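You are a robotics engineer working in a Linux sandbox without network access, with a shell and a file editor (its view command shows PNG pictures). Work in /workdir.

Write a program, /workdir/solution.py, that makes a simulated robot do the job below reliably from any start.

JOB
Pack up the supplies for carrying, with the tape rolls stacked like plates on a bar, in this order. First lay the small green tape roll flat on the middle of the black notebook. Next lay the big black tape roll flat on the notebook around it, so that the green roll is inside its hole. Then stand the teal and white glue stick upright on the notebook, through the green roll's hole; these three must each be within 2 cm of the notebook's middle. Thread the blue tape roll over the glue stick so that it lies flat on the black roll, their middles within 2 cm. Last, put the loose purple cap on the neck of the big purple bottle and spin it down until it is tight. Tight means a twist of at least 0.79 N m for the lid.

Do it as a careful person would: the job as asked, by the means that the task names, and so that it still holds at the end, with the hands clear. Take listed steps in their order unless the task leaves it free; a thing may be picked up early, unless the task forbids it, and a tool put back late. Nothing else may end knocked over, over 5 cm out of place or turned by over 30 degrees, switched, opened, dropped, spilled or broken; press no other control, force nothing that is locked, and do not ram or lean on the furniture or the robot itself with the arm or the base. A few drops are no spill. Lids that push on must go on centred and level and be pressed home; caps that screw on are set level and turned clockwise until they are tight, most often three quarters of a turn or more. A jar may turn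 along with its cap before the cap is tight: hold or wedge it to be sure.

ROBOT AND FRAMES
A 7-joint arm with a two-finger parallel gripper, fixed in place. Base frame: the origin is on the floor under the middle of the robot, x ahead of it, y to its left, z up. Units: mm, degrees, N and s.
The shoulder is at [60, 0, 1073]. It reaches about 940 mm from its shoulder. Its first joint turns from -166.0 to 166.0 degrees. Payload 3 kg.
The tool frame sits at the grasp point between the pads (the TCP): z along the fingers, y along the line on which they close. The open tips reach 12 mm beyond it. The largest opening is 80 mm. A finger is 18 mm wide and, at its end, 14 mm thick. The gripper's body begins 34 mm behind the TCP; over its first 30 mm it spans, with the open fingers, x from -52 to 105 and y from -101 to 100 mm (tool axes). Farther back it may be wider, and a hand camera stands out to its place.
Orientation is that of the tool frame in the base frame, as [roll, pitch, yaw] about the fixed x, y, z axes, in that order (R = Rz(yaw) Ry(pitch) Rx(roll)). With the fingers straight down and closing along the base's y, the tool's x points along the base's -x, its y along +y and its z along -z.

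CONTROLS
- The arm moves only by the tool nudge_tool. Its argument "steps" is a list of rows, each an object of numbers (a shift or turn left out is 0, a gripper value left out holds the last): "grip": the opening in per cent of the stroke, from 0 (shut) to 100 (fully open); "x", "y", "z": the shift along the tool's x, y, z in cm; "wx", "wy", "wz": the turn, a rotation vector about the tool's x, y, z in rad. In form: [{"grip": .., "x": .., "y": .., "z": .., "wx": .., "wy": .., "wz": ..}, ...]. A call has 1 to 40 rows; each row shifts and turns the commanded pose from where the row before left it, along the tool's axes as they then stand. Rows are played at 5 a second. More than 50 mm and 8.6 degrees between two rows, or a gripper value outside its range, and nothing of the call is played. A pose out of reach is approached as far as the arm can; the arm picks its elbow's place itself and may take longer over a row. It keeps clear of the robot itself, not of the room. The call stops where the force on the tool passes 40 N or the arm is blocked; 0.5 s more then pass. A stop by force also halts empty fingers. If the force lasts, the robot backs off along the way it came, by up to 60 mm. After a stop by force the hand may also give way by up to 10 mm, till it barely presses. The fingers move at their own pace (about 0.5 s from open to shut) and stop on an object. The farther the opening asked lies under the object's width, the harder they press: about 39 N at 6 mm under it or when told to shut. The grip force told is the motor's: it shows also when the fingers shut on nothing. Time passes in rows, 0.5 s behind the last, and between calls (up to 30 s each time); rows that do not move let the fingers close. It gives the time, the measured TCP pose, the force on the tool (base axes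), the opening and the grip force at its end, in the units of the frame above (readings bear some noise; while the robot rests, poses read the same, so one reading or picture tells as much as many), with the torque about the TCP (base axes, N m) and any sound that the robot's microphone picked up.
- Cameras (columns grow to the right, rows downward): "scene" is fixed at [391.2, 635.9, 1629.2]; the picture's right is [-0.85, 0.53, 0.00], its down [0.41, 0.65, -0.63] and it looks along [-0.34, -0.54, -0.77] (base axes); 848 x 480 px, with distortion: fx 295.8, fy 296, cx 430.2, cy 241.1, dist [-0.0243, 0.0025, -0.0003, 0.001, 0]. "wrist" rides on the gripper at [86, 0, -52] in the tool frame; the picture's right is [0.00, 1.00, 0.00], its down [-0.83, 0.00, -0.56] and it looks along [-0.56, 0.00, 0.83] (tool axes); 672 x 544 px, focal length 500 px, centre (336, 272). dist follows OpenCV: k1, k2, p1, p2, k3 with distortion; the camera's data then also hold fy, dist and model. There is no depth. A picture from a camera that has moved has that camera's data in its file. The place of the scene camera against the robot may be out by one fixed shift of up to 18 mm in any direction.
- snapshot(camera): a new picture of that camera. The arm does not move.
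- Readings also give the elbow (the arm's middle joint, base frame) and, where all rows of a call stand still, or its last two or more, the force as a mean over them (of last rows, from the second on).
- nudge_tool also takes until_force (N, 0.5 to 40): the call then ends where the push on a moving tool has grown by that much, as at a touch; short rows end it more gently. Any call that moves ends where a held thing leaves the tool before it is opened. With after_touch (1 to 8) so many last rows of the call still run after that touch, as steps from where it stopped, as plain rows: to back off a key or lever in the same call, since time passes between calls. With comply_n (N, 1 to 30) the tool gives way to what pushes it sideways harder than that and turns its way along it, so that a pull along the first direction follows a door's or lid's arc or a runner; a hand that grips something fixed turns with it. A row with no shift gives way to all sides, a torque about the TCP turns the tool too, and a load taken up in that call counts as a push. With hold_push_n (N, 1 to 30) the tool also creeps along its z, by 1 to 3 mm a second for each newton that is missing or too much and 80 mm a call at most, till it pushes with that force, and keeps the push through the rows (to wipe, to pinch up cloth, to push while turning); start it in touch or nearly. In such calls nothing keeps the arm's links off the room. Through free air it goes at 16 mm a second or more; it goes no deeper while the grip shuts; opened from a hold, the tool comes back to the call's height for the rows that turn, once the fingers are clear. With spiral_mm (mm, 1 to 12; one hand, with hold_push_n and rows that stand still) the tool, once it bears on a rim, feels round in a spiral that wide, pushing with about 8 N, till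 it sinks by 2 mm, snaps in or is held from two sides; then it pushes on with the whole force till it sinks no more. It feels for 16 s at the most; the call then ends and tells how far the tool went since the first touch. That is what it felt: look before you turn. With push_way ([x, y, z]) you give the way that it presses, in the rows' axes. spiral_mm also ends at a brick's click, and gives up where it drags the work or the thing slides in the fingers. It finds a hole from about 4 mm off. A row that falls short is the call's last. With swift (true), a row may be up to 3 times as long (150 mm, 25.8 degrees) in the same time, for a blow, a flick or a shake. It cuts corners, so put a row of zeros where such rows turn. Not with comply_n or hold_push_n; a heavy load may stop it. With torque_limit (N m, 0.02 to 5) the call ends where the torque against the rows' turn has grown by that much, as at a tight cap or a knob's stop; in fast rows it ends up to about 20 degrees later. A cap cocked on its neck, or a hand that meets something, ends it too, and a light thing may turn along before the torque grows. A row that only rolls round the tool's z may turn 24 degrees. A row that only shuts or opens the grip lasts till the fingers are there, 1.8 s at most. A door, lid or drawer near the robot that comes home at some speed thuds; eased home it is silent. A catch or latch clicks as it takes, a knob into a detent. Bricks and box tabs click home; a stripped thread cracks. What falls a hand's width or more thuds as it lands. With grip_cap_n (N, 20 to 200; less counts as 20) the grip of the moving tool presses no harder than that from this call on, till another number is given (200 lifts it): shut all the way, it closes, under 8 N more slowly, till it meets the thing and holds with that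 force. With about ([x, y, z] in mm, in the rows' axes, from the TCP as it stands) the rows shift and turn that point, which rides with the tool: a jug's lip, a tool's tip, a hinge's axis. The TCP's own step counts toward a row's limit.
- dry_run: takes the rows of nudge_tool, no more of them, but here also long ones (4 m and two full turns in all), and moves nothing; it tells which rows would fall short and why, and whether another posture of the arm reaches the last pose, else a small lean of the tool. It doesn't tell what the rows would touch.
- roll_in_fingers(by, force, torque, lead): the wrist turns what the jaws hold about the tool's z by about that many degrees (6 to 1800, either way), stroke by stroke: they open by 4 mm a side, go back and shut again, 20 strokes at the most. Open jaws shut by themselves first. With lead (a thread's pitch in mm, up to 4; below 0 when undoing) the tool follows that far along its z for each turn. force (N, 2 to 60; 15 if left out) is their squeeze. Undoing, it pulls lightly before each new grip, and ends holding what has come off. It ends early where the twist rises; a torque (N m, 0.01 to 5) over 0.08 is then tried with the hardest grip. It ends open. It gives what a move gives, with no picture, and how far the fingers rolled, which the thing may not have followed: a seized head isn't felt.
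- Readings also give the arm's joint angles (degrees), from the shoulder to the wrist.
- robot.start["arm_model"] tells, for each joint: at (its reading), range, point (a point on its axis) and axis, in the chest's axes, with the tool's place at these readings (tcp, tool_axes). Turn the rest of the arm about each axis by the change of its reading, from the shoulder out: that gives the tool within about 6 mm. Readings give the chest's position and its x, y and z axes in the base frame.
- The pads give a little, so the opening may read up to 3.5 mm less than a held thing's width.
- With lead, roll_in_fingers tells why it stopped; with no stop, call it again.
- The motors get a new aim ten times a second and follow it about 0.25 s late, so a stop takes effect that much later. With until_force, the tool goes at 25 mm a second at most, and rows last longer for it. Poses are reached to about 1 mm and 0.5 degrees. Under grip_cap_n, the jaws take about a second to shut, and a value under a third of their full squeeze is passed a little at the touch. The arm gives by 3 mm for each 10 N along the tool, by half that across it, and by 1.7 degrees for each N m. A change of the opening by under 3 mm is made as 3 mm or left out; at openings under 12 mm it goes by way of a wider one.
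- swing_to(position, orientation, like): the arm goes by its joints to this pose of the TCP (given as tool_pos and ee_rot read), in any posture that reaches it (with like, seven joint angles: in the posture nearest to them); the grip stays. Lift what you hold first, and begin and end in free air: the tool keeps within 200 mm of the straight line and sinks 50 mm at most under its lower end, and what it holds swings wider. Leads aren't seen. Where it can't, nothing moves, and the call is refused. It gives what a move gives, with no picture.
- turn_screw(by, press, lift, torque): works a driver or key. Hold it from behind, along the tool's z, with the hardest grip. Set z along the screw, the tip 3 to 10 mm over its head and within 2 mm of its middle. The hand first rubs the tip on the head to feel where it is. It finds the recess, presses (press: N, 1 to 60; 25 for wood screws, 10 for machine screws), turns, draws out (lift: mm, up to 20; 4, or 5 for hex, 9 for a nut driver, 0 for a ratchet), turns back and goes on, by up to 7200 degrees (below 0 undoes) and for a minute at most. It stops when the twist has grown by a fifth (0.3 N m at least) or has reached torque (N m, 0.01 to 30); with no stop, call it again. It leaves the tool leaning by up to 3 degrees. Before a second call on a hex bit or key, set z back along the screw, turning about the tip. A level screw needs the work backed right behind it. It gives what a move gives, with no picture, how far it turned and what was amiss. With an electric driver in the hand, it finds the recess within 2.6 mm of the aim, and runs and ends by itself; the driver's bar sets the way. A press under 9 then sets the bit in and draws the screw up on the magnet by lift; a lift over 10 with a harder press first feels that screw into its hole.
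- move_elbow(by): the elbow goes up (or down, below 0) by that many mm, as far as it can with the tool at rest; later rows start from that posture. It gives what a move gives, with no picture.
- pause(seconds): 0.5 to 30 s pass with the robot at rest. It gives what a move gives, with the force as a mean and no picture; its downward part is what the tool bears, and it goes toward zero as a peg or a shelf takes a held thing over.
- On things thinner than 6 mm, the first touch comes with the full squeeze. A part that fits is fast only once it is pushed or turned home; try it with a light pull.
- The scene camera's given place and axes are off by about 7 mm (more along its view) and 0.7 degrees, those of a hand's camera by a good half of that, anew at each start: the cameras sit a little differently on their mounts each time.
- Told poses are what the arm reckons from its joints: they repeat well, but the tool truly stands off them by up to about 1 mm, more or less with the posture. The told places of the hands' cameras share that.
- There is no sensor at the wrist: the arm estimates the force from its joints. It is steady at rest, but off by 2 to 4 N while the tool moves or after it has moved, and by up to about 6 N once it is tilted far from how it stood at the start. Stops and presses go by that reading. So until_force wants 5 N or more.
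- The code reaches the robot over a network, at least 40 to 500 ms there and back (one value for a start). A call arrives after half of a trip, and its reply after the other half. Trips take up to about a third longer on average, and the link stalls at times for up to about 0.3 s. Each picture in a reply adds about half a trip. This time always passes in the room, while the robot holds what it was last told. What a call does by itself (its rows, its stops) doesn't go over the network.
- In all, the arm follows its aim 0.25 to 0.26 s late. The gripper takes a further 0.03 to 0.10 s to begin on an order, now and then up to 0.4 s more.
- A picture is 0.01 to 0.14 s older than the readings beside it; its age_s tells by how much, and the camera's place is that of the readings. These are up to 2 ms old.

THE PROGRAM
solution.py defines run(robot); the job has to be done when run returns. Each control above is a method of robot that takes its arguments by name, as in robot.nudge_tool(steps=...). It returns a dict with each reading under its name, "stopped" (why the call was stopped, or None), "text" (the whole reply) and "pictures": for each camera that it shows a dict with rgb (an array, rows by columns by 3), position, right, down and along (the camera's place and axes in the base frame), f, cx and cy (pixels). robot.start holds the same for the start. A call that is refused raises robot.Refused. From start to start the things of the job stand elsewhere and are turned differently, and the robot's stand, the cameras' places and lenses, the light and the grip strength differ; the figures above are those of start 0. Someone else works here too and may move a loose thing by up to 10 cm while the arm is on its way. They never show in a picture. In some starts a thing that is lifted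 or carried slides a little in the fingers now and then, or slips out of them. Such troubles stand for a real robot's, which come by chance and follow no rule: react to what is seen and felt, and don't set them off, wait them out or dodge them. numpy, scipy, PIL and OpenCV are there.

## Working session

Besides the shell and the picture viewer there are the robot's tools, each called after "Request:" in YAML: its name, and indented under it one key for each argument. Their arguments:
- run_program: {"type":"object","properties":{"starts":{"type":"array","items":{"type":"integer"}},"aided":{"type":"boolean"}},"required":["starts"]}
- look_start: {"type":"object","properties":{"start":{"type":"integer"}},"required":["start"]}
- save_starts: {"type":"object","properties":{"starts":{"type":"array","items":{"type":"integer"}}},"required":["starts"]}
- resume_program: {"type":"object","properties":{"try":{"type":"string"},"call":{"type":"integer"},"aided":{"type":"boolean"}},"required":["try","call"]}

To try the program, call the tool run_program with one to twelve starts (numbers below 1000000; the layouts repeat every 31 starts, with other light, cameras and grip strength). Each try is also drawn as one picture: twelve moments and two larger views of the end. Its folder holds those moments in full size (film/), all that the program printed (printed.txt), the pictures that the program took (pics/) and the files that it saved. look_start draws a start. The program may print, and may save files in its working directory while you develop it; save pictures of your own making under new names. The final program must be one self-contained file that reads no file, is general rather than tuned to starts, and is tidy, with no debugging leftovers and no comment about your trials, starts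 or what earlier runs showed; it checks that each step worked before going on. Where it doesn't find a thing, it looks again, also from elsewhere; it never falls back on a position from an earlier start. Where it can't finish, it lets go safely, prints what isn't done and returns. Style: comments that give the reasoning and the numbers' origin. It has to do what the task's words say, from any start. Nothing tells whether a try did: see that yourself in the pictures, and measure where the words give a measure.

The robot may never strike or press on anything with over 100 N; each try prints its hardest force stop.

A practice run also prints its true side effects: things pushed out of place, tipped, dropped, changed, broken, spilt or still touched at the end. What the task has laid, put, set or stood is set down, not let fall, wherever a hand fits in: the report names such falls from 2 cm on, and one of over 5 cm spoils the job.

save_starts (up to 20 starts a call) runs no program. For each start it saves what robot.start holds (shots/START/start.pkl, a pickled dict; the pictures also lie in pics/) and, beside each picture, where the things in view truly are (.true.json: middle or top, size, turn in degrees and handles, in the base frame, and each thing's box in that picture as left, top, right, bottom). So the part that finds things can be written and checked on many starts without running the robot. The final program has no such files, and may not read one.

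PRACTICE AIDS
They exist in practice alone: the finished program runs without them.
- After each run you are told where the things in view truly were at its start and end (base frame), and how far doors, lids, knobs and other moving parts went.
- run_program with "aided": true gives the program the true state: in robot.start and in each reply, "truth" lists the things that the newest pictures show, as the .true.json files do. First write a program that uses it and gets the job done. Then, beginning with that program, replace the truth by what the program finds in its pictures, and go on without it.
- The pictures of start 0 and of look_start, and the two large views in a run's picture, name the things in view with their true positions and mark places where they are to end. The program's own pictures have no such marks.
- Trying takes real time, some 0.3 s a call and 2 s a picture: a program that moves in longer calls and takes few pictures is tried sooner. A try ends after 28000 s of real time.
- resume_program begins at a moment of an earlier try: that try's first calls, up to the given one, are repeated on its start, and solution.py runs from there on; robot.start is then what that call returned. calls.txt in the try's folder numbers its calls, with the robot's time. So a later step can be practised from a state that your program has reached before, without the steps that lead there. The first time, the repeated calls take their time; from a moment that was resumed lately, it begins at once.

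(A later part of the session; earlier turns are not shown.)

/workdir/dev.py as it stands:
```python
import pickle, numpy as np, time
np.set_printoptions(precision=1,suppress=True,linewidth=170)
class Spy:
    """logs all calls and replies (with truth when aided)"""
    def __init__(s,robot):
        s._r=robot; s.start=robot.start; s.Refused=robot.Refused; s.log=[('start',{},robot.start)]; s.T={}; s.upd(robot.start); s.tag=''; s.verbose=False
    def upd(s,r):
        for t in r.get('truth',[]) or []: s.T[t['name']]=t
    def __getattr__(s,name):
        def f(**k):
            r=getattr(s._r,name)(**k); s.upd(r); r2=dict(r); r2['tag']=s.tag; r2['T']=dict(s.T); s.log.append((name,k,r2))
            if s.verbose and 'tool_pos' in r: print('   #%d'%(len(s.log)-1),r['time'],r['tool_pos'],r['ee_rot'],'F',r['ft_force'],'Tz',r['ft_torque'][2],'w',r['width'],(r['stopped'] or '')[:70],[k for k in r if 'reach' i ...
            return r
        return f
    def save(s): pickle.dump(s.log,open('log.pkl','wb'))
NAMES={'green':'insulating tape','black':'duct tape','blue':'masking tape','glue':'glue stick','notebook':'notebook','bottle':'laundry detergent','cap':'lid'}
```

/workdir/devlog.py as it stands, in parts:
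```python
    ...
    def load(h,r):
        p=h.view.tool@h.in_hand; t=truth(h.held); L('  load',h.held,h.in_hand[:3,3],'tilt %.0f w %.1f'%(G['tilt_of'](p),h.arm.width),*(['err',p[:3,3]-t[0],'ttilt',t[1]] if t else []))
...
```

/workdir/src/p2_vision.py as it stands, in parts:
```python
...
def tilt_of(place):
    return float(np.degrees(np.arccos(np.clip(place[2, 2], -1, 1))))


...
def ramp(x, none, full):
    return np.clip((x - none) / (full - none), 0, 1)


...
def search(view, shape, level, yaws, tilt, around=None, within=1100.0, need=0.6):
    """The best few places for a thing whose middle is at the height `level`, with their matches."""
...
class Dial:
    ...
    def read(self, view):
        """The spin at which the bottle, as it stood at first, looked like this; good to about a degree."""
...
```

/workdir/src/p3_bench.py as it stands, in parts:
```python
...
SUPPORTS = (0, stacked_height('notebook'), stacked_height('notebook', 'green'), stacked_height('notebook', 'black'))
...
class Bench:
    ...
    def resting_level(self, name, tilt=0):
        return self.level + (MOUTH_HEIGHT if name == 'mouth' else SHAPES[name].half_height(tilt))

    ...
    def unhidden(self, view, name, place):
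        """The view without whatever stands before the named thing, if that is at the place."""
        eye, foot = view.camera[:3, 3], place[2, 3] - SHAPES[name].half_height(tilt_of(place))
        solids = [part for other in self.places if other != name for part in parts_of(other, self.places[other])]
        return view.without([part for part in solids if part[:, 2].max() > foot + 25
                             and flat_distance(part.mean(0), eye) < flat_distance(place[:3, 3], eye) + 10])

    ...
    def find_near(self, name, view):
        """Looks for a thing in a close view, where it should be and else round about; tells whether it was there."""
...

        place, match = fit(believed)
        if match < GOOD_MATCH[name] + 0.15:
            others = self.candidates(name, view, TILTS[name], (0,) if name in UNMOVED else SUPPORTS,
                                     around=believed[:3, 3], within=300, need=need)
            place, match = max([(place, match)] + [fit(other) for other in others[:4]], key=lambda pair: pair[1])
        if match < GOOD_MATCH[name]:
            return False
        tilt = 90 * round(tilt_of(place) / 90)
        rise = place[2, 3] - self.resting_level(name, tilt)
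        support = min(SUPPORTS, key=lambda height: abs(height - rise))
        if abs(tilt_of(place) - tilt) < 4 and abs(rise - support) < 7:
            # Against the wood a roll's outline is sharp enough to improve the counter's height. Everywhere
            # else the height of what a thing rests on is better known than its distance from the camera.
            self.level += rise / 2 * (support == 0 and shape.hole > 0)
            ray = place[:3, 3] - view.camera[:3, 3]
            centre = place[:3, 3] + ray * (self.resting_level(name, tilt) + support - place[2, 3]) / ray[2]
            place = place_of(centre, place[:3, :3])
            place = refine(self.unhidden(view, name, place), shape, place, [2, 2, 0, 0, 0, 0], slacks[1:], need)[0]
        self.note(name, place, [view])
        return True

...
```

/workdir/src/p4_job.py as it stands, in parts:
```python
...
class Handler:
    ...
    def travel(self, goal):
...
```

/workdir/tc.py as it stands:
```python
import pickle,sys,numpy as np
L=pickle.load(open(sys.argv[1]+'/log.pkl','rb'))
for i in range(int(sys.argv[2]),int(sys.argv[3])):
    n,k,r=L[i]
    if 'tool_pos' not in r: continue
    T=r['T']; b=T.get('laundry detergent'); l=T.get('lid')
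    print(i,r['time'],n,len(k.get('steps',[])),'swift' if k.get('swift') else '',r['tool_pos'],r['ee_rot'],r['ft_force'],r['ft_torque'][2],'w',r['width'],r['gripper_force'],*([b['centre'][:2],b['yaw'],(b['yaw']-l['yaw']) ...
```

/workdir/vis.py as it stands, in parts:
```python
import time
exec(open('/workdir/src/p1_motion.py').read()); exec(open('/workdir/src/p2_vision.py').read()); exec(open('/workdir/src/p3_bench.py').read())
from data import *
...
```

```bash
cd /workdir && grep -v "dial\|grip_cap" runs/059_start64/trace.txt | sed -n 14,200p | cut -c1-170
```

```text
  25   31.9 TAKE green
  25   31.9 grasp green [508.2 416.7 923.   65.1  -0.  -16. ] gap 21
  27   63.0 travel [ 508.2  416.7 1033.    65.1   -0.   -16. ] elbow -34
  29   63.9   see green True [503.6 422.4 917.2] tilt 0 m 0.95 sh 1.00 lvl 907.7 err [-1.4  2.4 -1.8] ttilt 0
  31   65.9   see green True [503.3 422.8 918. ] tilt 0 m 0.93 sh 1.00 lvl 908.5 err [-1.7  2.8 -1. ] ttilt 0
  36   72.3   load green [0.  0.  5.8] tilt 0 w 61.4 err [-1.2  2.9 -1.8] ttilt 0
  37   76.3 travel [ 650.8  211.  1061.6   28.3    0.   -15.7] elbow -12
  38   76.3   load green [0.  0.  5.8] tilt 0 w 61.4 err [ 0.8  2.3 -1.8] ttilt 0
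  38   76.3   see notebook True [648.9 217.2 915. ] tilt 0 m 0.91 sh 0.61 lvl 908.5 err [-3.1  2.2 -1. ] ttilt 0
  39   78.6 travel [647.8 216.1 981.6  27.8   0.  -15.7] elbow -19
  40   78.6   load green [0.  0.  5.8] tilt 0 w 61.4 err [ 1.2  2.6 -1.6] ttilt 0
  41   80.0 place green [647.8 216.1 936.6  27.8   0.  -15.7] gap 32
  42   83.3 touch 0.1 z 936.7 [1.0, -1.5, 2.5]
  42   83.3 LET_GO
  46   87.4   see green True [647.4 215.  931. ] tilt 0 m 0.94 sh 1.00 lvl 908.5 err [ 0.4  2.  -1. ] ttilt 0
  46   87.4 TAKE black
  46   87.4 grasp black [784.6 348.6 943.5  34.3   0.  -12. ] gap 36
  48   92.4 travel [ 784.6  348.6 1035.    34.3    0.   -12. ] elbow -26
  50   93.3   see black True [823.6 330.1 932.5] tilt 0 m 0.97 sh 0.99 lvl 908.5 err [-0.4  1.1 -1.5] ttilt 0
  52   95.3   see black True [823.4 330.5 932.6] tilt 0 m 0.92 sh 0.62 lvl 908.6 err [-0.6  1.5 -1.4] ttilt 0
  57  102.2   load black [  2.3 -47.8  13. ] tilt 1 w 18.2 err [ 0.1  1.  -1.5] ttilt 0
  58  105.9 travel [ 678.5  186.5 1008.8   31.2    0.   -11.9] elbow -18
  59  105.9   load black [  2.3 -47.8  13. ] tilt 0 w 18.2 err [-0.1  0.9 -0.8] ttilt 0
  59  105.9   see green True [647.2 215.3 931.1] tilt 0 m 0.96 sh 0.97 lvl 908.6 err [ 0.2  2.3 -0.9] ttilt 0
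  60  108.6 travel [ 611.4  247.  1008.8   23.9    0.   -11.9] elbow -13
  61  108.6   load black [  2.3 -47.8  13. ] tilt 0 w 18.2 err [-0.2  0.3 -1.6] ttilt 0
  62  110.0 place black [611.4 247.  958.8  23.9   0.  -11.9] gap 59
  63  113.8 touch 0.3 z 959.1 [0.8, -0.3, -0.6]
  63  113.8 LET_GO
  67  117.6   see black True [647.6 216.6 945.6] tilt 0 m 0.80 sh 0.94 lvl 908.6 err [-0.4  1.6 -1.4] ttilt 0
  67  117.6 TAKE glue
  67  117.6 grasp glue [442.3 282.6 978.   23.5   0.    0. ] gap 52
  69  122.1 travel [ 442.3  282.6 1060.    23.5    0.     0. ] elbow 25
  71  123.0   see glue True [437.4 286.4 957.1] tilt 0 m 0.87 sh 1.00 lvl 908.6 err [-0.6  0.4 -0.9] ttilt 0
  73  124.8   see glue True [437.2 286.3 957.1] tilt 0 m 0.89 sh 1.00 lvl 908.6 err [-0.8  0.3 -0.9] ttilt 0
  78  131.7   load glue [-0.4  0.  23.4] tilt 0 w 24.1 err [-1.   0.7 -1.9] ttilt 0
  79  136.1 travel [ 679.2  238.5 1065.5   14.9    0.     0. ] elbow -23
  80  136.1   load glue [-0.4  0.  23.4] tilt 0 w 24.1 err [-0.5  1.2 -1.5] ttilt 0
  80  136.1   see green True [647.4 214.1 931.1] tilt 0 m 0.90 sh 0.95 lvl 908.6 err [ 0.4  1.1 -0.9] ttilt 0
  81  138.4 travel [ 647.1  213.9 1065.5   16.     0.     0. ] elbow -17
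  82  138.4   load glue [-0.4  0.  23.4] tilt 1 w 24.1 err [-0.3  1.4 -2. ] ttilt 0
  82  138.4   see green True [646.6 214.  931.1] tilt 0 m 0.94 sh 0.64 lvl 908.6 err [-0.4  1.  -0.9] ttilt 0
  83  139.9 place glue [646.3 213.7 993.5  16.    0.    0. ] gap 100
  84  144.8 touch -0.2 z 993.3 [0.3, -1.1, 3.4]
  84  144.8 LET_GO
  88  149.0   see glue True [647.2 212.8 970.1] tilt 0 m 0.56 sh 1.00 lvl 908.6 err [-0.8 -0.2 -0.9] ttilt 0
  88  149.0 TAKE blue
  88  149.0 grasp blue [792.9 -12.  926.   12.9   0.    0. ] gap 44
  90  154.7 travel [ 792.9  -12.  1033.6   12.9    0.     0. ] elbow -9
  92  155.6   see blue True [782.9  37.7 921.1] tilt 0 m 1.00 sh 1.00 lvl 908.6 err [ 0.9  0.7 -0.9] ttilt 0
  94  157.4   see blue True [783.   38.3 920.9] tilt 0 m 1.00 sh 0.56 lvl 908.4 err [ 1.   1.3 -1.1] ttilt 0
  99  163.6   load blue [ 1.2 47.3  7.1] tilt 0 w 15.8 err [-1.   2.4 -1.9] ttilt 0
 100  169.8 travel [ 628.3  240.8 1061.1   13.    -0.1    0.1] elbow -12
 101  169.8   load blue [ 1.2 47.3  7.1] tilt 0 w 15.8 err [-2.5  1.8 -1.1] ttilt 0
 101  169.8   see glue True [646.4 213.2 969.9] tilt 0 m 0.59 sh 1.00 lvl 908.4 err [-1.6  0.2 -1.1] ttilt 0
 102  172.1 travel [ 680.4  168.4 1061.1   20.8   -0.1    0.1] elbow -13
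 103  172.1   load blue [ 1.2 47.3  7.1] tilt 0 w 15.8 err [-1.3  1.8 -1.4] ttilt 0
 104  173.5 place blue [680.4 168.4 989.1  20.8  -0.1   0.1] gap 100
 105  178.2 touch 0.2 z 989.3 [0.4, -1.4, 1.8]
 105  178.2 LET_GO
 109  182.0   see blue True [654.8 204.8 981.9] tilt 0 m 0.98 sh 0.83 lvl 908.4 err [-0.2  0.8 -1.1] ttilt 0
 109  182.0 TAKE cap
 109  182.0 grasp cap [215.9 535.8 928.  -85.8   0.    0. ] gap 12
 111  192.3 travel [ 215.9  535.8 1033.4  -85.8    0.     0. ] elbow -15
 113  193.2   see cap True [211.5 536.7 928.4] tilt 0 m 0.95 sh 1.00 lvl 908.4 err [-0.5 -0.3 -1.6] ttilt 0
 115  195.0   see cap True [211.6 537.  928.4] tilt 0 m 0.84 sh 1.00 lvl 908.4 err [-0.4  0.  -1.6] ttilt 0
 120  202.0   load cap [0.5 0.  0.6] tilt 0 w 57.1 err [-0.1 -0.4 -2.5] ttilt 0
 121  206.8 travel [ 369.4  484.  1229.6  -57.4    0.1   -0.2] elbow -6
 122  206.8   load cap [0.5 0.  0.6] tilt 0 w 57.1 err [-0.5  0.1 -2.5] ttilt 0
 122  206.8   see mouth True [ 324.3  483.5 1160.9] tilt 0 m 0.92 sh 1.00 lvl 908.4 err [-0.7  0.5 -1.6] ttilt 0
 123  208.5 travel [ 324.9  483.6 1232.   -49.3    0.1   -0.2] elbow 5
 124  208.5   load cap [0.5 0.  0.6] tilt 1 w 57.1 err [ 0.2  0.4 -2.6] ttilt 0
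 124  208.5   see mouth True [ 324.3  482.7 1160.9] tilt 0 m 0.95 sh 0.58 lvl 908.4 err [-0.7 -0.3 -1.6] ttilt 0
 125  209.9 place cap [ 324.8  482.8 1178.   -49.3    0.1   -0.2] gap 12
 126  213.7 touch 0.0 z 1178.0 [1.6, -1.8, 2.6]
 126  213.7 LET_GO
 128  216.6 SCREW_DOWN
 129  219.4 travel [ 324.3  482.7 1229.4    6.7    0.     0. ] elbow 5
 131  223.2 touch -14.8 z 1164.6 [2.2, -0.7, 2.1]
 230  346.9 TIGHTEN
 253  395.5   twist 0.84 True
 253  395.5 TIGHTEN
 277  446.1   twist 0.96 True
 277  446.1 TIGHTEN
 300  496.0   twist 0.99 True
 300  496.0 TIGHTEN
 322  545.2   twist 1.06 True
 323  547.4 HUNT blue
 324  551.1 travel [ 560.7  172.4 1202.3    0.     0.     0. ] elbow 4
 325  551.1   see blue True [654.9 202.5 981.9] tilt 0 m 0.91 sh 0.93 lvl 908.4 err [-0.1 -1.5 -1.1] ttilt 0
 325  551.1 HUNT glue
 326  552.5 travel [ 552.9  179.2 1190.3    0.     0.     0. ] elbow 6
 327  552.5   see glue True [642.1 209.3 977.2] tilt 0 m 0.72 sh 0.68 lvl 908.4 err [-5.9 -3.7  6.2] ttilt 0
 327  552.5 TAKE blue
 327  552.5 grasp blue [689.8 234.  992.9 111.6  -0.  -28. ] gap 6
 330  562.0 travel [ 689.8  234.  1054.9  111.6   -0.   -28. ] elbow -47
 332  562.9   see blue True [652.7 206.9 981.9] tilt 0 m 0.74 sh 0.71 lvl 908.4 err [-2.3  2.9 -1.1] ttilt 0
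 334  564.6   see blue True [652.7 207.2 981.9] tilt 0 m 0.65 sh 0.65 lvl 908.4 err [-2.3  3.2 -1.1] ttilt 0
 339  570.7   load blue [ 7.  48.1 13.2] tilt 0 w 18.5 err [-0.1 -1.4 -1.7] ttilt 0
 340  572.8 PUT_BACK
 341  576.3 travel [ 828.8   23.4 1007.8   70.3   -0.   -27.9] elbow -26
 343  582.4 touch 0.2 z 936.0 [-0.6, -0.8, 1.3]
 343  582.4 LET_GO
 345  585.1 HUNT black
 346  588.9 travel [ 554.3  182.2 1166.     0.     0.     0. ] elbow -0
 347  588.9   see black True [648.  214.6 945.4] tilt 0 m 0.68 sh 0.81 lvl 908.4 err [-0.  -0.4 -1.6] ttilt 0
 347  588.9 HUNT blue
 348  591.5 travel [ 685.    33.  1141.4    0.     0.     0. ] elbow 8
 349  591.5   see blue True [787.4  37.3 921.2] tilt 0 m 0.98 sh 1.00 lvl 908.7 err [ 0.4 -0.7 -0.8] ttilt 0
 349  591.5 TAKE glue
 349  591.5 grasp glue [ 642.1  209.3 1000.7    4.2    0.     0. ] gap 19
 351  595.8 travel [ 642.1  209.3 1082.7    4.2    0.     0. ] elbow 1
 353  596.8   see glue True [646.6 213.2 970.2] tilt 0 m 0.63 sh 1.00 lvl 908.7 err [-0.4  0.2 -0.8] ttilt 0
 355  598.4   see glue True [646.5 213.4 970.2] tilt 0 m 0.66 sh 1.00 lvl 908.7 err [-0.5  0.4 -0.8] ttilt 0
 360  605.3   load glue [ 0.9  0.  24.1] tilt 0 w 23.8 err [-0.4  0.9 -1.7] ttilt 0
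 361  607.4 PUT_BACK
 362  610.2 travel [ 437.9  287.2 1053.3   10.8   -0.2    0.4] elbow 10
 364  615.9 touch 0.1 z 981.4 [1.2, -1.4, 2.9]
 364  615.9 LET_GO
 366  619.0 HUNT black
 367  621.4 travel [ 554.5  180.5 1165.8    0.     0.     0. ] elbow 1
 368  621.4   see black True [647.8 214.5 945.7] tilt 0 m 0.69 sh 1.00 lvl 908.7 err [-0.2 -0.5 -1.3] ttilt 0
 368  621.4 HUNT glue
 369  624.1 travel [ 359.3  227.4 1177.7    0.     0.     0. ] elbow 31
 370  624.1   see glue True [440.5 285.  957.2] tilt 0 m 0.85 sh 1.00 lvl 908.7 err [ 0.5 -2.  -0.8] ttilt 0
 370  624.1 TAKE glue
 370  624.1 grasp glue [440.5 285.  980.7  11.2   0.    0. ] gap 57
 372  628.1 travel [ 440.5  285.  1062.7   11.2    0.     0. ] elbow 10
 374  629.1   see glue True [439.6 287.  957.2] tilt 0 m 0.86 sh 1.00 lvl 908.7 err [-0.4 -0.  -0.8] ttilt 0
 376  630.8   see glue True [439.4 287.1 957.2] tilt 0 m 0.87 sh 1.00 lvl 908.7 err [-0.6  0.1 -0.8] ttilt 0
 381  637.6   load glue [-0.3  0.  24. ] tilt 0 w 23.8 err [-0.7  0.2 -0.7] ttilt 0
 382  641.9 travel [ 678.8  237.4 1066.2   15.     0.     0.3] elbow -9
 383  641.9   load glue [-0.3  0.  24. ] tilt 0 w 23.8 err [-0.4  0.8 -1.8] ttilt 0
 383  641.9   see green True [647.3 214.2 931.2] tilt 0 m 0.90 sh 0.98 lvl 908.7 err [ 0.3  1.2 -0.8] ttilt 0
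 384  644.0 travel [ 647.1  214.1 1066.2   16.     0.     0.3] elbow -6
 385  644.0   load glue [-0.3  0.  24. ] tilt 0 w 23.8 err [-0.9  1.5 -1.2] ttilt 0
 385  644.0   see green True [647.4 213.8 931.2] tilt 0 m 0.92 sh 0.62 lvl 908.7 err [ 0.4  0.8 -0.8] ttilt 0
 386  645.4 place glue [647.2 213.7 994.2  16.    0.    0.3] gap 100
 387  650.2 touch 0.0 z 994.2 [0.9, -1.1, 1.6]
 387  650.2 LET_GO
 391  654.6   see glue True [646.2 212.1 970.2] tilt 0 m 0.58 sh 1.00 lvl 908.7 err [-0.8  0.1 -0.8] ttilt 0
 391  654.6 TAKE blue
 391  654.6 grasp blue [797.1  -8.7 928.7  12.7   0.    0. ] gap 47
 393  660.2 travel [ 797.1   -8.7 1033.7   12.7    0.     0. ] elbow 4
 395  661.2   see blue True [788.1  39.2 921.2] tilt 0 m 0.99 sh 1.00 lvl 908.7 err [ 1.1  1.2 -0.8] ttilt 0
 397  662.9   see blue True [788.   39.6 920.9] tilt 0 m 1.00 sh 0.57 lvl 908.4 err [ 1.   1.6 -1.1] ttilt 0
 400  667.6 TROUBLE in take the fingers missed the blue tape roll
 400  667.6 RECOVER
 402  670.5 HUNT blue
 403  673.0 travel [ 688.6   34.2 1141.3    0.     0.     0. ] elbow 2
 404  673.0   see blue True [788.   35.9 920.9] tilt 0 m 0.98 sh 1.00 lvl 908.4 err [ 0.  -1.1 -1.1] ttilt 0
 404  673.0 TAKE blue
 404  673.0 grasp blue [788.  -11.1 928.4   0.9   0.    0. ] gap 47
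 406  677.4 travel [ 788.   -11.1 1033.4    0.9    0.     0. ] elbow 6
 408  678.4   see blue True [788.6  37.8 920.9] tilt 0 m 0.99 sh 1.00 lvl 908.4 err [ 0.6  0.8 -1.1] ttilt 0
 410  680.1   see blue True [788.8  38.7 920.9] tilt 0 m 1.00 sh 0.57 lvl 908.4 err [ 0.8  1.7 -1.1] ttilt 0
 415  686.1   load blue [ 0.6 47.3  8.2] tilt 0 w 15.7 err [-0.4  3.5 -1.5] ttilt 1
 416  692.0 travel [ 633.1  243.1 1061.8    1.     0.3   -0. ] elbow -5
 417  692.0   load blue [ 0.6 47.3  8.2] tilt 0 w 15.7 err [-0.9  2.5 -1.3] ttilt 0
 417  692.0   see glue True [646.  212.4 969.9] tilt 0 m 0.59 sh 1.00 lvl 908.4 err [-1.   0.4 -1.1] ttilt 0
 418  694.3 travel [ 669.5  161.2 1061.8    9.2    0.3   -0. ] elbow -2
 419  694.3   load blue [ 0.6 47.3  8.2] tilt 0 w 15.7 err [-1.   2.4 -1.5] ttilt 0
 420  695.7 place blue [669.5 161.2 989.8   9.2   0.3  -0. ] gap 100
 421  700.6 touch 0.1 z 989.9 [-0.2, -0.3, 1.8]
 421  700.6 LET_GO
 425  704.5   see blue True [653.  204.3 981.9] tilt 0 m 0.98 sh 0.81 lvl 908.4 err [-0.   1.3 -1.1] ttilt 0
```

View /workdir/runs/059_start64/film.png

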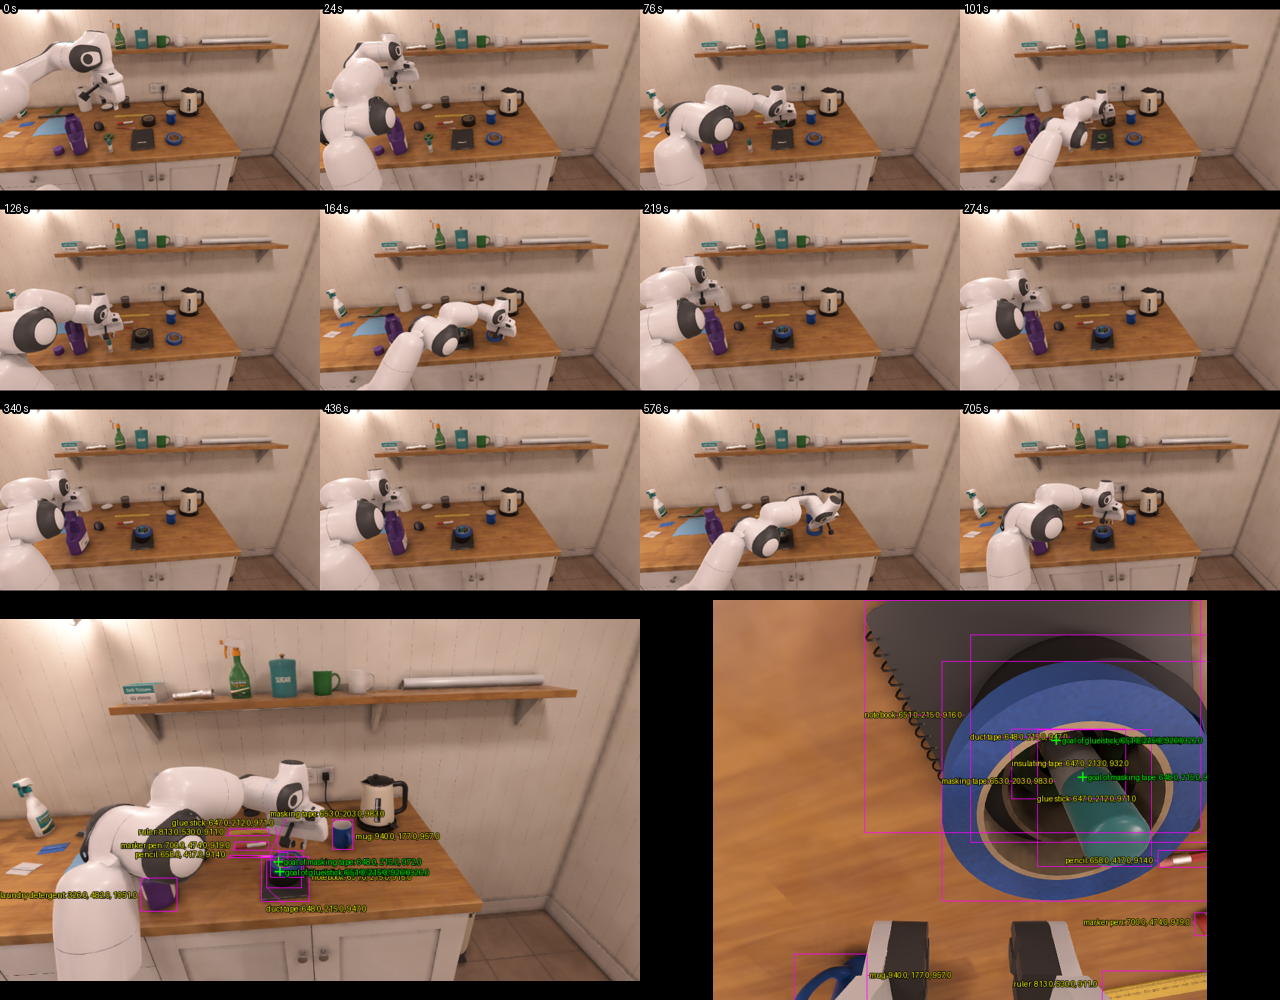

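```bash
cd /workdir && python3 tc.py runs/059_start64 394 416 | cut -c1-130; python3 - <<'E'
import pickle
L=pickle.load(open('/workdir/runs/059_start64/log.pkl','rb'))
for i in (397,400,401,404): print(i,L[i][0],L[i][2].get('text','')[:400].replace('\n',' | '), L[i][2]['T']['masking tape']['centre'],L[i][2]['T']['masking tape']['yaw'])
E
grep -h "load blue" runs/05[2389]*/trace.txt | sed 's/.* w \([0-9.]*\).*/\1/' | sort -n | uniq -c | tr '\n' ' '; echo; grep -h "load black" runs/05[2389]*/trace.txt | sed 's/.* w \([0-9.]*\).*/\1/' | sort -n | uniq -c | tr '\n' ' '
```

```text
394 661.2 nudge_tool 1  [796.3, -8.7, 1033.4] [179.9, -0.2, -167.8] [1.5, -0.1, 1.0] -0.09 w 33.8 0.1 [326.0, 482.0] -110.0 82.0 
396 662.9 nudge_tool 3  [797.3, -6.4, 961.1] [179.9, -0.2, -167.8] [1.0, 0.3, 0.5] -0.05 w 33.8 0.0 [326.0, 482.0] -110.0 82.0 
398 664.3 nudge_tool 1  [797.0, -6.4, 960.1] [179.9, -0.2, -167.8] [1.3, -0.6, 0.7] -0.03 w 33.8 0.0 [326.0, 482.0] -110.0 82.0 
399 666.5 nudge_tool 7  [797.3, -6.3, 928.0] [179.9, -0.2, -167.8] [0.9, -1.6, 0.0] -0.04 w 33.8 0.0 [326.0, 482.0] -110.0 82.0 
400 667.6 nudge_tool 1  [797.3, -6.8, 929.0] [-180.0, -0.2, -168.3] [2.2, -0.9, 1.1] 0.02 w 22.9 3.3 [326.0, 482.0] -110.0 82.0 st
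401 668.7 nudge_tool 1  [797.3, -6.9, 929.0] [-180.0, -0.2, -168.3] [1.7, -0.8, 0.5] -0.06 w 32.4 0.0 [326.0, 482.0] -110.0 82.0 
402 670.5 nudge_tool 5  [797.1, -6.8, 999.4] [-180.0, -0.2, -168.3] [0.5, -0.6, -0.2] -0.21 w 32.4 0.0 [326.0, 482.0] -110.0 82.0 
403 673.0 nudge_tool 7  [688.9, 34.3, 1141.7] [179.9, -0.2, -177.1] [0.7, 0.2, 1.1] -0.17 w 32.4 0.1 [326.0, 482.0] -110.0 82.0 
405 675.3 nudge_tool 1  [688.9, 34.3, 1142.0] [179.9, -0.2, -177.1] [0.7, -0.9, 0.7] -0.17 w 32.4 0.1 [326.0, 482.0] -110.0 82.0 
406 677.4 nudge_tool 6  [788.2, -11.2, 1034.0] [179.9, -0.1, 179.6] [1.0, -0.9, 0.9] -0.14 w 32.4 0.0 [326.0, 482.0] -110.0 82.0 
407 678.4 nudge_tool 1  [787.8, -11.0, 1033.6] [-180.0, -0.1, 179.7] [0.9, -1.9, 0.0] -0.14 w 32.4 0.1 [326.0, 482.0] -110.0 82.0 
409 680.1 nudge_tool 3  [788.3, -9.5, 960.8] [-180.0, -0.1, 179.7] [0.7, -1.3, 0.5] 0.01 w 32.4 0.0 [326.0, 482.0] -110.0 82.0 
411 681.5 nudge_tool 1  [788.8, -8.4, 961.0] [-180.0, -0.1, 179.7] [1.0, -2.2, 0.4] -0.05 w 32.4 0.0 [326.0, 482.0] -110.0 82.0 
412 683.6 nudge_tool 7  [789.1, -8.8, 928.2] [179.9, -0.1, 179.7] [0.3, -1.5, 1.0] 0.08 w 32.4 0.0 [326.0, 482.0] -110.0 82.0 
413 684.7 nudge_tool 1  [789.2, -8.7, 928.8] [179.7, 0.0, 179.7] [0.2, -0.4, 1.8] 0.2 w 15.7 38.1 [326.0, 482.0] -110.0 82.0 
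414 686.1 nudge_tool 3  [788.6, -8.6, 959.1] [-180.0, -0.1, 179.7] [-0.1, -0.6, -0.5] -0.23 w 15.7 38.3 [326.0, 482.0] -110.0 82.0
397 snapshot taken [787.0, 38.0, 922.0] -133.0
400 nudge_tool time: 667.6 | tool_pos: [797.3, -6.8, 929.0] | ee_rot: [-180.0, -0.2, -168.3] | ft_force: [2.2, -0.9, 1.1] | mean force: [0.21, -1.73, 1.52] | ft_torque: [0.13, 0.23, 0.02] | width: 22.9 | gripper_force: 3.3 | joint angles: [1.1, 42.5, -2.2, 76.5, 1.7, 61.2, -13.1] | elbow: [334.1, 2.0, 1250.0] | joints allow a turn about the tool's z of: [140.0, -210.0] | chest position: [0.1, -0.1, 1072.8] | chest axes: [[1.0, 0.0, 0.0 [789.0, 34.0, 923.0] -133.0
401 nudge_tool time: 668.7 | tool_pos: [797.3, -6.9, 929.0] | ee_rot: [-180.0, -0.2, -168.3] | ft_force: [1.7, -0.8, 0.5] | mean force: [1.4, -0.88, 0.56] | ft_torque: [0.11, 0.24, -0.06] | width: 32.4 | gripper_force: 0.0 | joint angles: [1.1, 42.5, -2.2, 76.5, 1.6, 61.2, -13.1] | elbow: [334.1, 2.0, 1250.0] | joints allow a turn about the tool's z of: [140.0, -210.0] | chest position: [0.1, -0.1, 1072.8] | chest axes: [[1.0, 0.0, 0.0 [788.0, 37.0, 922.0] -133.0
404 snapshot taken [788.0, 37.0, 922.0] -133.0
      2 15.4       7 15.5       6 15.6      17 15.7       6 15.8       2 15.9       3 16.0       1 16.1       1 16.2       9 16.3       4 16.5       6 16.7       6 16.8       3 17.2       3 17.4       4 17.5       7 17.6       6 17.8       4 17.9       2 18.1       5 18.2       9 18.4      10 18.5       3 18.7       1 18.9 
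      3 17.5      19 17.6       6 17.7       8 17.8       4 18.0       7 18.1       6 18.2       3 18.3       3 18.4       1 18.5       3 18.9      13 19.1       7 19.2       9 19.6       5 19.8       2 20.0       4 20.1      10 20.2       3 20.3       6 20.4       6 20.5 
```

```bash
cd /workdir && python3 - <<'E'
import pickle,glob
L=pickle.load(open('/workdir/runs/059_start64/log.pkl','rb'))
print(L[400][2]['stopped'])
for f in sorted(glob.glob('runs/05[89]*/log.pkl')):
    L=pickle.load(open(f,'rb'))
    for i,(n,k,r) in enumerate(L):
        if r.get('stopped') and not k.get('swift') and 'until_force' not in k and 'left the tool' not in r['stopped'] and '68' not in f: print(f[5:16],i,len(k.get('steps',[])),k['steps'][0].get('grip'),r['tool_pos'],r['width'],r['stopped'][:100])
E
```

```text
stopped in row 1: the force on the tool passed its limit at 40 N (the readings are from after the stop); the commanded pose is now the measured one
058_start62 157 3 None [342.2, 545.0, 1183.9] 57.4 stopped in row 3: it sank and bears again, or is held from two sides; the commanded pose is now the 
058_start67 258 3 None [432.1, 615.0, 1162.4] 56.8 stopped in row 3: the force on the tool passed its limit at 40 N (the readings are from after the st
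058_start69 129 3 None [361.0, 544.0, 1180.4] 57.4 stopped in row 3: it sank and bears again, or is held from two sides; the commanded pose is now the 
058_start91 146 3 None [416.3, 459.3, 1182.0] 56.1 stopped in row 3: it sank and bears again, or is held from two sides; the commanded pose is now the 
059_start64 400 1 0.0 [797.3, -6.8, 929.0] 22.9 stopped in row 1: the force on the tool passed its limit at 40 N (the readings are from after the st
059_start65 127 3 None [293.4, 627.4, 1179.0] 57.4 stopped in row 3: it sank and bears again, or is held from two sides; the commanded pose is now the 
059_start65 297 1 None [292.0, 626.5, 1162.3] 56.3 stopped in row 1: the force on the tool passed its limit at 40 N (the readings are from after the st
059_start72 328 3 None [429.1, 514.8, 1162.5] 56.9 stopped in row 3: the force on the tool passed its limit at 40 N (the readings are from after the st
059_start74 315 1 None [337.2, 556.0, 1162.1] 56.1 stopped in row 1: the force on the tool passed its limit at 40 N (the readings are from after the st
059_start76 241 3 None [325.9, 579.7, 1162.6] 56.6 stopped in row 3: the force on the tool passed its limit at 40 N (the readings are from after the st
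059_start77 248 2 None [324.2, 602.4, 1161.7] 57.5 stopped in row 2: the force on the tool passed its limit at 40 N (the readings are from after the st
059_start77 270 1 None [326.5, 601.3, 1161.9] 56.8 stopped in row 1: the force on the tool passed its limit at 40 N (the readings are from after the st
059_start77 306 3 None [326.1, 601.2, 1161.8] 57.0 stopped in row 3: the force on the tool passed its limit at 40 N (the readings are from after the st
059_start78 134 3 None [361.4, 630.4, 1179.9] 56.5 stopped in row 3: it sank and bears again, or is held from two sides; the commanded pose is now the 
059_start80 135 3 None [346.7, 629.2, 1179.8] 56.8 stopped in row 3: it sank and bears again, or is held from two sides; the commanded pose is now the 
059_start80 374 3 None [344.0, 630.0, 1162.1] 57.2 stopped in row 3: the force on the tool passed its limit at 40 N (the readings are from after the st
059_start86 138 3 None [683.4, 124.0, 1189.7] 56.0 stopped in row 3: it sank and bears again, or is held from two sides; the commanded pose is now the 
059_start86 277 3 None [691.8, 126.5, 1161.6] 57.2 stopped in row 3: the force on the tool passed its limit at 40 N (the readings are from after the st
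059_start86 303 3 None [691.5, 125.9, 1161.8] 57.0 stopped in row 3: the force on the tool passed its limit at 40 N (the readings are from after the st
```

```bash
cd /workdir && python3 - <<'E'
def sub(p,old,new):
    s=open(p).read(); assert s.count(old)==1,(p,old,s.count(old)); open(p,'w').write(s.replace(old,new))
sub('src/p3_bench.py',"""        tilt = 90 * round(tilt_of(place) / 90)
        rise = place[2, 3] - self.resting_level(name, tilt)
        support = min(SUPPORTS, key=lambda height: abs(height - rise))
        if abs(tilt_of(place) - tilt) < 4 and abs(rise - support) < 7:
""","""        tilt, ray = 90 * round(tilt_of(place) / 90), place[:3, 3] - view.camera[:3, 3]
        rise, former = (where[2, 3] - self.resting_level(name, tilt) for where in (place, believed))
        # Size tells distance, but poorly for a thin thing far off. Within that doubt, it rests where it did.
        doubt = max(7, 0.6 * np.linalg.norm(ray) / shape.radius)
        support = min(SUPPORTS, key=lambda height: abs(height - rise) - doubt * (abs(height - former) < 4))
        if abs(tilt_of(place) - tilt) < 4 and abs(rise - support) < doubt:
""")
sub('src/p3_bench.py',"""            ray = place[:3, 3] - view.camera[:3, 3]
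            centre""","""            centre""")
E
cat > trv.py <<'E'
# review pictures: glue/blue/black in the finished stack seen from afar, with believed = truth
import sys,re,pickle,glob,numpy as np,replay
from dev import NAMES
N=replay.load(); O={}; exec(''.join(open(f).read() for f in sorted(glob.glob('src_v3/p[0-9]_*.py'))),O)
for run in sys.argv[1:]:
    try: L=pickle.load(open(run+'/log.pkl','rb')); t=open(run+'/trace.txt').read()
    except: continue
    me=np.array(re.search(r'survey \[(.*?)\]',t).group(1).split(),float); lvl=float(re.findall(r'lvl ([\d.]+)',t)[-1])
    calls=[int(c) for c in re.findall(r'HUNT (?:glue|blue)\n.*travel.*\n *(\d+) ',t)]
    for c in calls:
        r=L[c][2]; T=r['T']
        if T['masking tape']['centre'][2]<975: continue
        out=[]
        for G in (O,N):
            b=G['Bench'].__new__(G['Bench']); b.level=lvl; b.edge=np.array([[0,0,-100.]]); 
            b.places={k:G['place_of'](np.array(T[NAMES[k]]['centre'])+[0,0,lvl-909.5]) for k in('green','black','glue','blue')}
            tr=b.places['glue'][:3,3].copy()
            v=G['View'](r['pictures']['wrist'],me,G['finger_corners'](L[c-1][2]['width']))
            ok=b.find_near('glue',v); out+=[ok,b.places['glue'][:3,3]-tr,'%.0f'%G['tilt_of'](b.places['glue'])]
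        print(run[5:],c,*out,'m %.2f'%N['outline_match'](b.unhidden(v,'glue',b.places['glue']),N['SHAPES']['glue'],b.places['glue'][None],1,.45)[0][0],flush=True)
E
(python3 trv.py runs/052* runs/053* > /tmp/a.txt &  python3 trv.py runs/058* runs/059* > /tmp/b.txt; wait); cat /tmp/a.txt /tmp/b.txt
```

```text
052_start20 281 True [-1.7  1.5  0. ] 0 True [-1.7  1.5  0. ] 0 m 0.52
052_start20 283 True [-2.  1.  0.] 0 True [-2.  1.  0.] 0 m 0.52
052_start21 279 True [2.8 3.6 0. ] 0 True [2.8 3.6 0. ] 0 m 0.60
052_start21 282 True [2.8 3.2 0. ] 0 True [2.8 3.2 0. ] 0 m 0.57
052_start22 268 True [-0.8  1.   0. ] 0 True [-0.8  1.   0. ] 0 m 0.51
052_start22 270 True [-0.6  1.2  0. ] 0 True [-0.6  1.2  0. ] 0 m 0.51
052_start23 282 True [ 1.2 -0.2  0. ] 0 True [ 1.2 -0.2  0. ] 0 m 0.56
052_start23 284 True [ 0.6 -0.2  0. ] 0 True [ 0.6 -0.2  0. ] 0 m 0.58
052_start47 348 True [-0.4 -0.9  0. ] 0 True [-0.4 -0.9  0. ] 0 m 0.57
052_start47 350 True [-0.4 -0.7  0. ] 0 True [-0.4 -0.7  0. ] 0 m 0.56
053_start25 300 True [-1.2 -2.1  0. ] 0 True [-1.2 -2.1  0. ] 0 m 0.56
053_start25 302 True [-1.2 -1.7  0. ] 0 True [-1.2 -1.7  0. ] 0 m 0.59
053_start26 337 True [-1.1  0.6  0. ] 0 True [-1.1  0.6  0. ] 0 m 0.65
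053_start26 339 True [-1.   0.3  0. ] 0 True [-1.   0.3  0. ] 0 m 0.62
053_start27 284 True [-5.1 -1.5  0. ] 0 True [-5.1 -1.5  0. ] 0 m 0.55
053_start27 286 True [-5.1 -1.4  0. ] 0 True [-5.1 -1.4  0. ] 0 m 0.54
053_start30 287 True [-1.1  1.8  0. ] 0 True [-1.1  1.8  0. ] 0 m 0.52
053_start30 289 True [-1.4  1.5  0. ] 0 True [-1.4  1.5  0. ] 0 m 0.53
053_start31 292 True [0.5 0.2 0. ] 0 True [0.5 0.2 0. ] 0 m 0.55
053_start31 294 True [0.3 0.5 0. ] 0 True [0.3 0.5 0. ] 0 m 0.55
053_start33 348 True [-0.2 -1.7  0. ] 0 True [-0.2 -1.7  0. ] 0 m 0.58
053_start33 350 True [-0.4 -1.2  0. ] 0 True [-0.4 -1.2  0. ] 0 m 0.58
053_start34 481 True [ 0. -3.  0.] 0 True [ 0. -3.  0.] 0 m 0.55
053_start34 484 True [ 0.  -2.8  0. ] 0 True [ 0.  -2.8  0. ] 0 m 0.56
053_start39 288 True [-1.9 -0.4  0. ] 0 True [-1.9 -0.4  0. ] 0 m 0.57
053_start39 290 True [-1.5 -0.4  0. ] 0 True [-1.5 -0.4  0. ] 0 m 0.59
058_start62 364 True [-0.3 -2.2  0. ] 0 True [-0.3 -2.2  0. ] 0 m 0.58
058_start62 366 True [-0.2 -2.4  0. ] 0 True [-0.2 -2.4  0. ] 0 m 0.60
058_start63 359 True [-2.6 -2.   0. ] 0 True [-2.6 -2.   0. ] 0 m 0.52
058_start63 361 True [-2.9 -2.5  0. ] 0 True [-2.9 -2.5  0. ] 0 m 0.54
058_start66 332 True [-7.5 -1.4  9. ] 0 True [-1.4  1.2  0. ] 0 m 0.42
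058_start66 334 True [-7.7 -1.4  8.9] 0 True [-1.9  1.3  0. ] 0 m 0.42
058_start67 351 True [-0.5  1.4  0. ] 0 True [-0.5  1.4  0. ] 0 m 0.49
058_start67 353 True [-0.3  1.5  0. ] 0 True [-0.3  1.5  0. ] 0 m 0.51
058_start69 323 True [-1.7 -0.3  0. ] 0 True [-1.7 -0.3  0. ] 0 m 0.53
058_start69 325 True [-1.5 -0.1  0. ] 0 True [-1.5 -0.1  0. ] 0 m 0.52
058_start70 363 True [ 0.7 -0.6  0. ] 0 True [ 0.7 -0.6  0. ] 0 m 0.57
058_start70 366 True [ 0.5 -0.5  0. ] 0 True [ 0.5 -0.5  0. ] 0 m 0.58
058_start73 333 True [-5.2 -3.   7.7] 0 True [-1.2  0.8  0. ] 0 m 0.44
058_start73 335 True [-1.2  0.5  0. ] 0 True [-1.2  0.5  0. ] 0 m 0.50
058_start75 356 True [ 2.2 -0.4  0. ] 0 True [ 2.2 -0.4  0. ] 0 m 0.53
058_start75 358 True [ 2.  -0.4  0. ] 0 True [ 2.  -0.4  0. ] 0 m 0.58
058_start81 612 True [-1.  -0.3  0. ] 0 True [-1.  -0.3  0. ] 0 m 0.59
058_start81 614 True [-1.1 -0.6  0. ] 0 True [-1.1 -0.6  0. ] 0 m 0.61
058_start90 322 True [0.3 0.5 0. ] 0 True [0.3 0.5 0. ] 0 m 0.58
058_start90 324 True [0.1 0.8 0. ] 0 True [0.1 0.8 0. ] 0 m 0.58
058_start91 332 True [-1.1 -0.7  0. ] 0 True [-1.1 -0.7  0. ] 0 m 0.60
058_start91 334 True [-1.1 -0.2  0. ] 0 True [-1.1 -0.2  0. ] 0 m 0.61
059_start64 325 True [-5.7 -3.9  8.1] 0 True [-0.5 -1.9  0. ] 0 m 0.54
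059_start64 327 True [-6.6 -3.8  8.1] 0 True [-0.9 -1.9  0. ] 0 m 0.55
059_start65 351 True [-4.  -2.5  0. ] 0 True [-4.  -2.5  0. ] 0 m 0.55
059_start65 353 True [-3.7 -2.1  0. ] 0 True [-3.7 -2.1  0. ] 0 m 0.58
059_start68 568 True [-5.4 -2.6  7.4] 0 True [-1.3  0.9  0. ] 0 m 0.47
059_start68 570 True [-1.1  1.1  0. ] 0 True [-1.1  1.1  0. ] 0 m 0.45
059_start71 359 True [-1.  -1.6  0. ] 0 True [-1.  -1.6  0. ] 0 m 0.61
059_start71 361 True [-1.7 -1.8  0. ] 0 True [-1.7 -1.8  0. ] 0 m 0.62
059_start72 347 True [-0.6 -2.   0. ] 0 True [-0.6 -2.   0. ] 0 m 0.54
059_start72 349 True [-0.6 -2.   0. ] 0 True [-0.6 -2.   0. ] 0 m 0.55
059_start74 322 True [-1.6  0.2  0. ] 0 True [-1.6  0.2  0. ] 0 m 0.54
059_start74 324 True [-1.8  0.2  0. ] 0 True [-1.8  0.2  0. ] 0 m 0.53
059_start76 327 True [-2.9 -2.3  0. ] 0 True [-2.9 -2.3  0. ] 0 m 0.60
059_start76 329 True [-2.9 -2.3  0. ] 0 True [-2.9 -2.3  0. ] 0 m 0.58
059_start77 418 True [-1.6 -0.3  0. ] 0 True [-1.6 -0.3  0. ] 0 m 0.56
059_start77 420 True [-1.8 -0.6  0. ] 0 True [-1.8 -0.6  0. ] 0 m 0.58
059_start78 332 True [-0.3 -1.   0. ] 0 True [-0.3 -1.   0. ] 0 m 0.63
059_start78 334 True [-0.3 -1.2  0. ] 0 True [-0.3 -1.2  0. ] 0 m 0.63
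059_start79 331 True [-0.1 -1.2  0. ] 0 True [-0.1 -1.2  0. ] 0 m 0.63
059_start79 333 True [ 0.1 -1.   0. ] 0 True [ 0.1 -1.   0. ] 0 m 0.64
059_start80 436 True [0.9 1.1 0. ] 0 True [0.9 1.1 0. ] 0 m 0.55
059_start80 438 True [0.3 1.1 0. ] 0 True [0.3 1.1 0. ] 0 m 0.56
059_start86 392 True [-2.8 -2.3  0. ] 0 True [-2.8 -2.3  0. ] 0 m 0.58
059_start86 394 True [-2.6 -2.2  0. ] 0 True [-2.6 -2.2  0. ] 0 m 0.58
```

```bash
cd /workdir && cat > trv2.py <<'E'
import sys,re,pickle,glob,numpy as np,replay
from dev import NAMES
N=replay.load(); ramp=N['ramp']; C=N['COLOURS']
var={'now':C['white'],'log':lambda r,b,v:C['grey'](r,b,v)*ramp(np.log(v),np.log(35),np.log(130)),'lin':lambda r,b,v:C['grey'](r,b,v)*ramp(v,45,110)}
res={}
for run in sys.argv[1:]:
    try: L=pickle.load(open(run+'/log.pkl','rb')); t=open(run+'/trace.txt').read()
    except: continue
    me=np.array(re.search(r'survey \[(.*?)\]',t).group(1).split(),float); lvl=float(re.findall(r'lvl ([\d.]+)',t)[-1])
    for c,pos in re.findall(r'^ *(\d+) .*see glue True \[(.*?)\] tilt 0 m 0.[1-9]',t,re.M):
        c=int(c); r=L[c][2]; T=r['T']; pos=np.array(pos.split(),float)
        kind='counter' if pos[2]<965 else 'full' if T['masking tape']['centre'][2]>975 and L[c-1][2]['width']>30 else 'stack'
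        b=N['Bench'].__new__(N['Bench']); b.level=lvl
        b.places={k:N['place_of'](np.array(T[NAMES[k]]['centre'])+[0,0,lvl-909.5]) for k in('green','black','glue','blue')}; b.places['glue']=N['place_of'](pos)
        row=[]
        for k,f in var.items():
            C['white']=f
            v=N['View'](r['pictures']['wrist'],me,N['finger_corners'](L[c-1][2]['width']))
            row.append(N['refine'](b.unhidden(v,'glue',b.places['glue']),N['SHAPES']['glue'],b.places['glue'],[2,2,2,0,0,0],(2,1),.45)[1])
        res.setdefault(kind,[]).append(row)
np.set_printoptions(precision=2)
for k,v in res.items(): v=np.array(v); print(k,len(v),'min',v.min(0),'p10',np.percentile(v,10,axis=0),'med',np.median(v,0))
E
(python3 trv2.py runs/052* runs/053* > /tmp/a.txt &  python3 trv2.py runs/058* runs/059* > /tmp/b.txt; wait); cat /tmp/a.txt /tmp/b.txt
```

```text
counter 38 min [0.71 0.71 0.71] p10 [0.76 0.76 0.76] med [0.8  0.81 0.81]
stack 35 min [0.52 0.58 0.57] p10 [0.54 0.6  0.59] med [0.59 0.63 0.63]
full 13 min [0.57 0.64 0.63] p10 [0.58 0.65 0.64] med [0.62 0.69 0.67]
counter 61 min [0.75 0.76 0.76] p10 [0.78 0.78 0.78] med [0.81 0.82 0.82]
stack 54 min [0.51 0.57 0.56] p10 [0.54 0.59 0.58] med [0.56 0.62 0.62]
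full 23 min [0.54 0.62 0.61] p10 [0.56 0.63 0.62] med [0.62 0.69 0.68]
```

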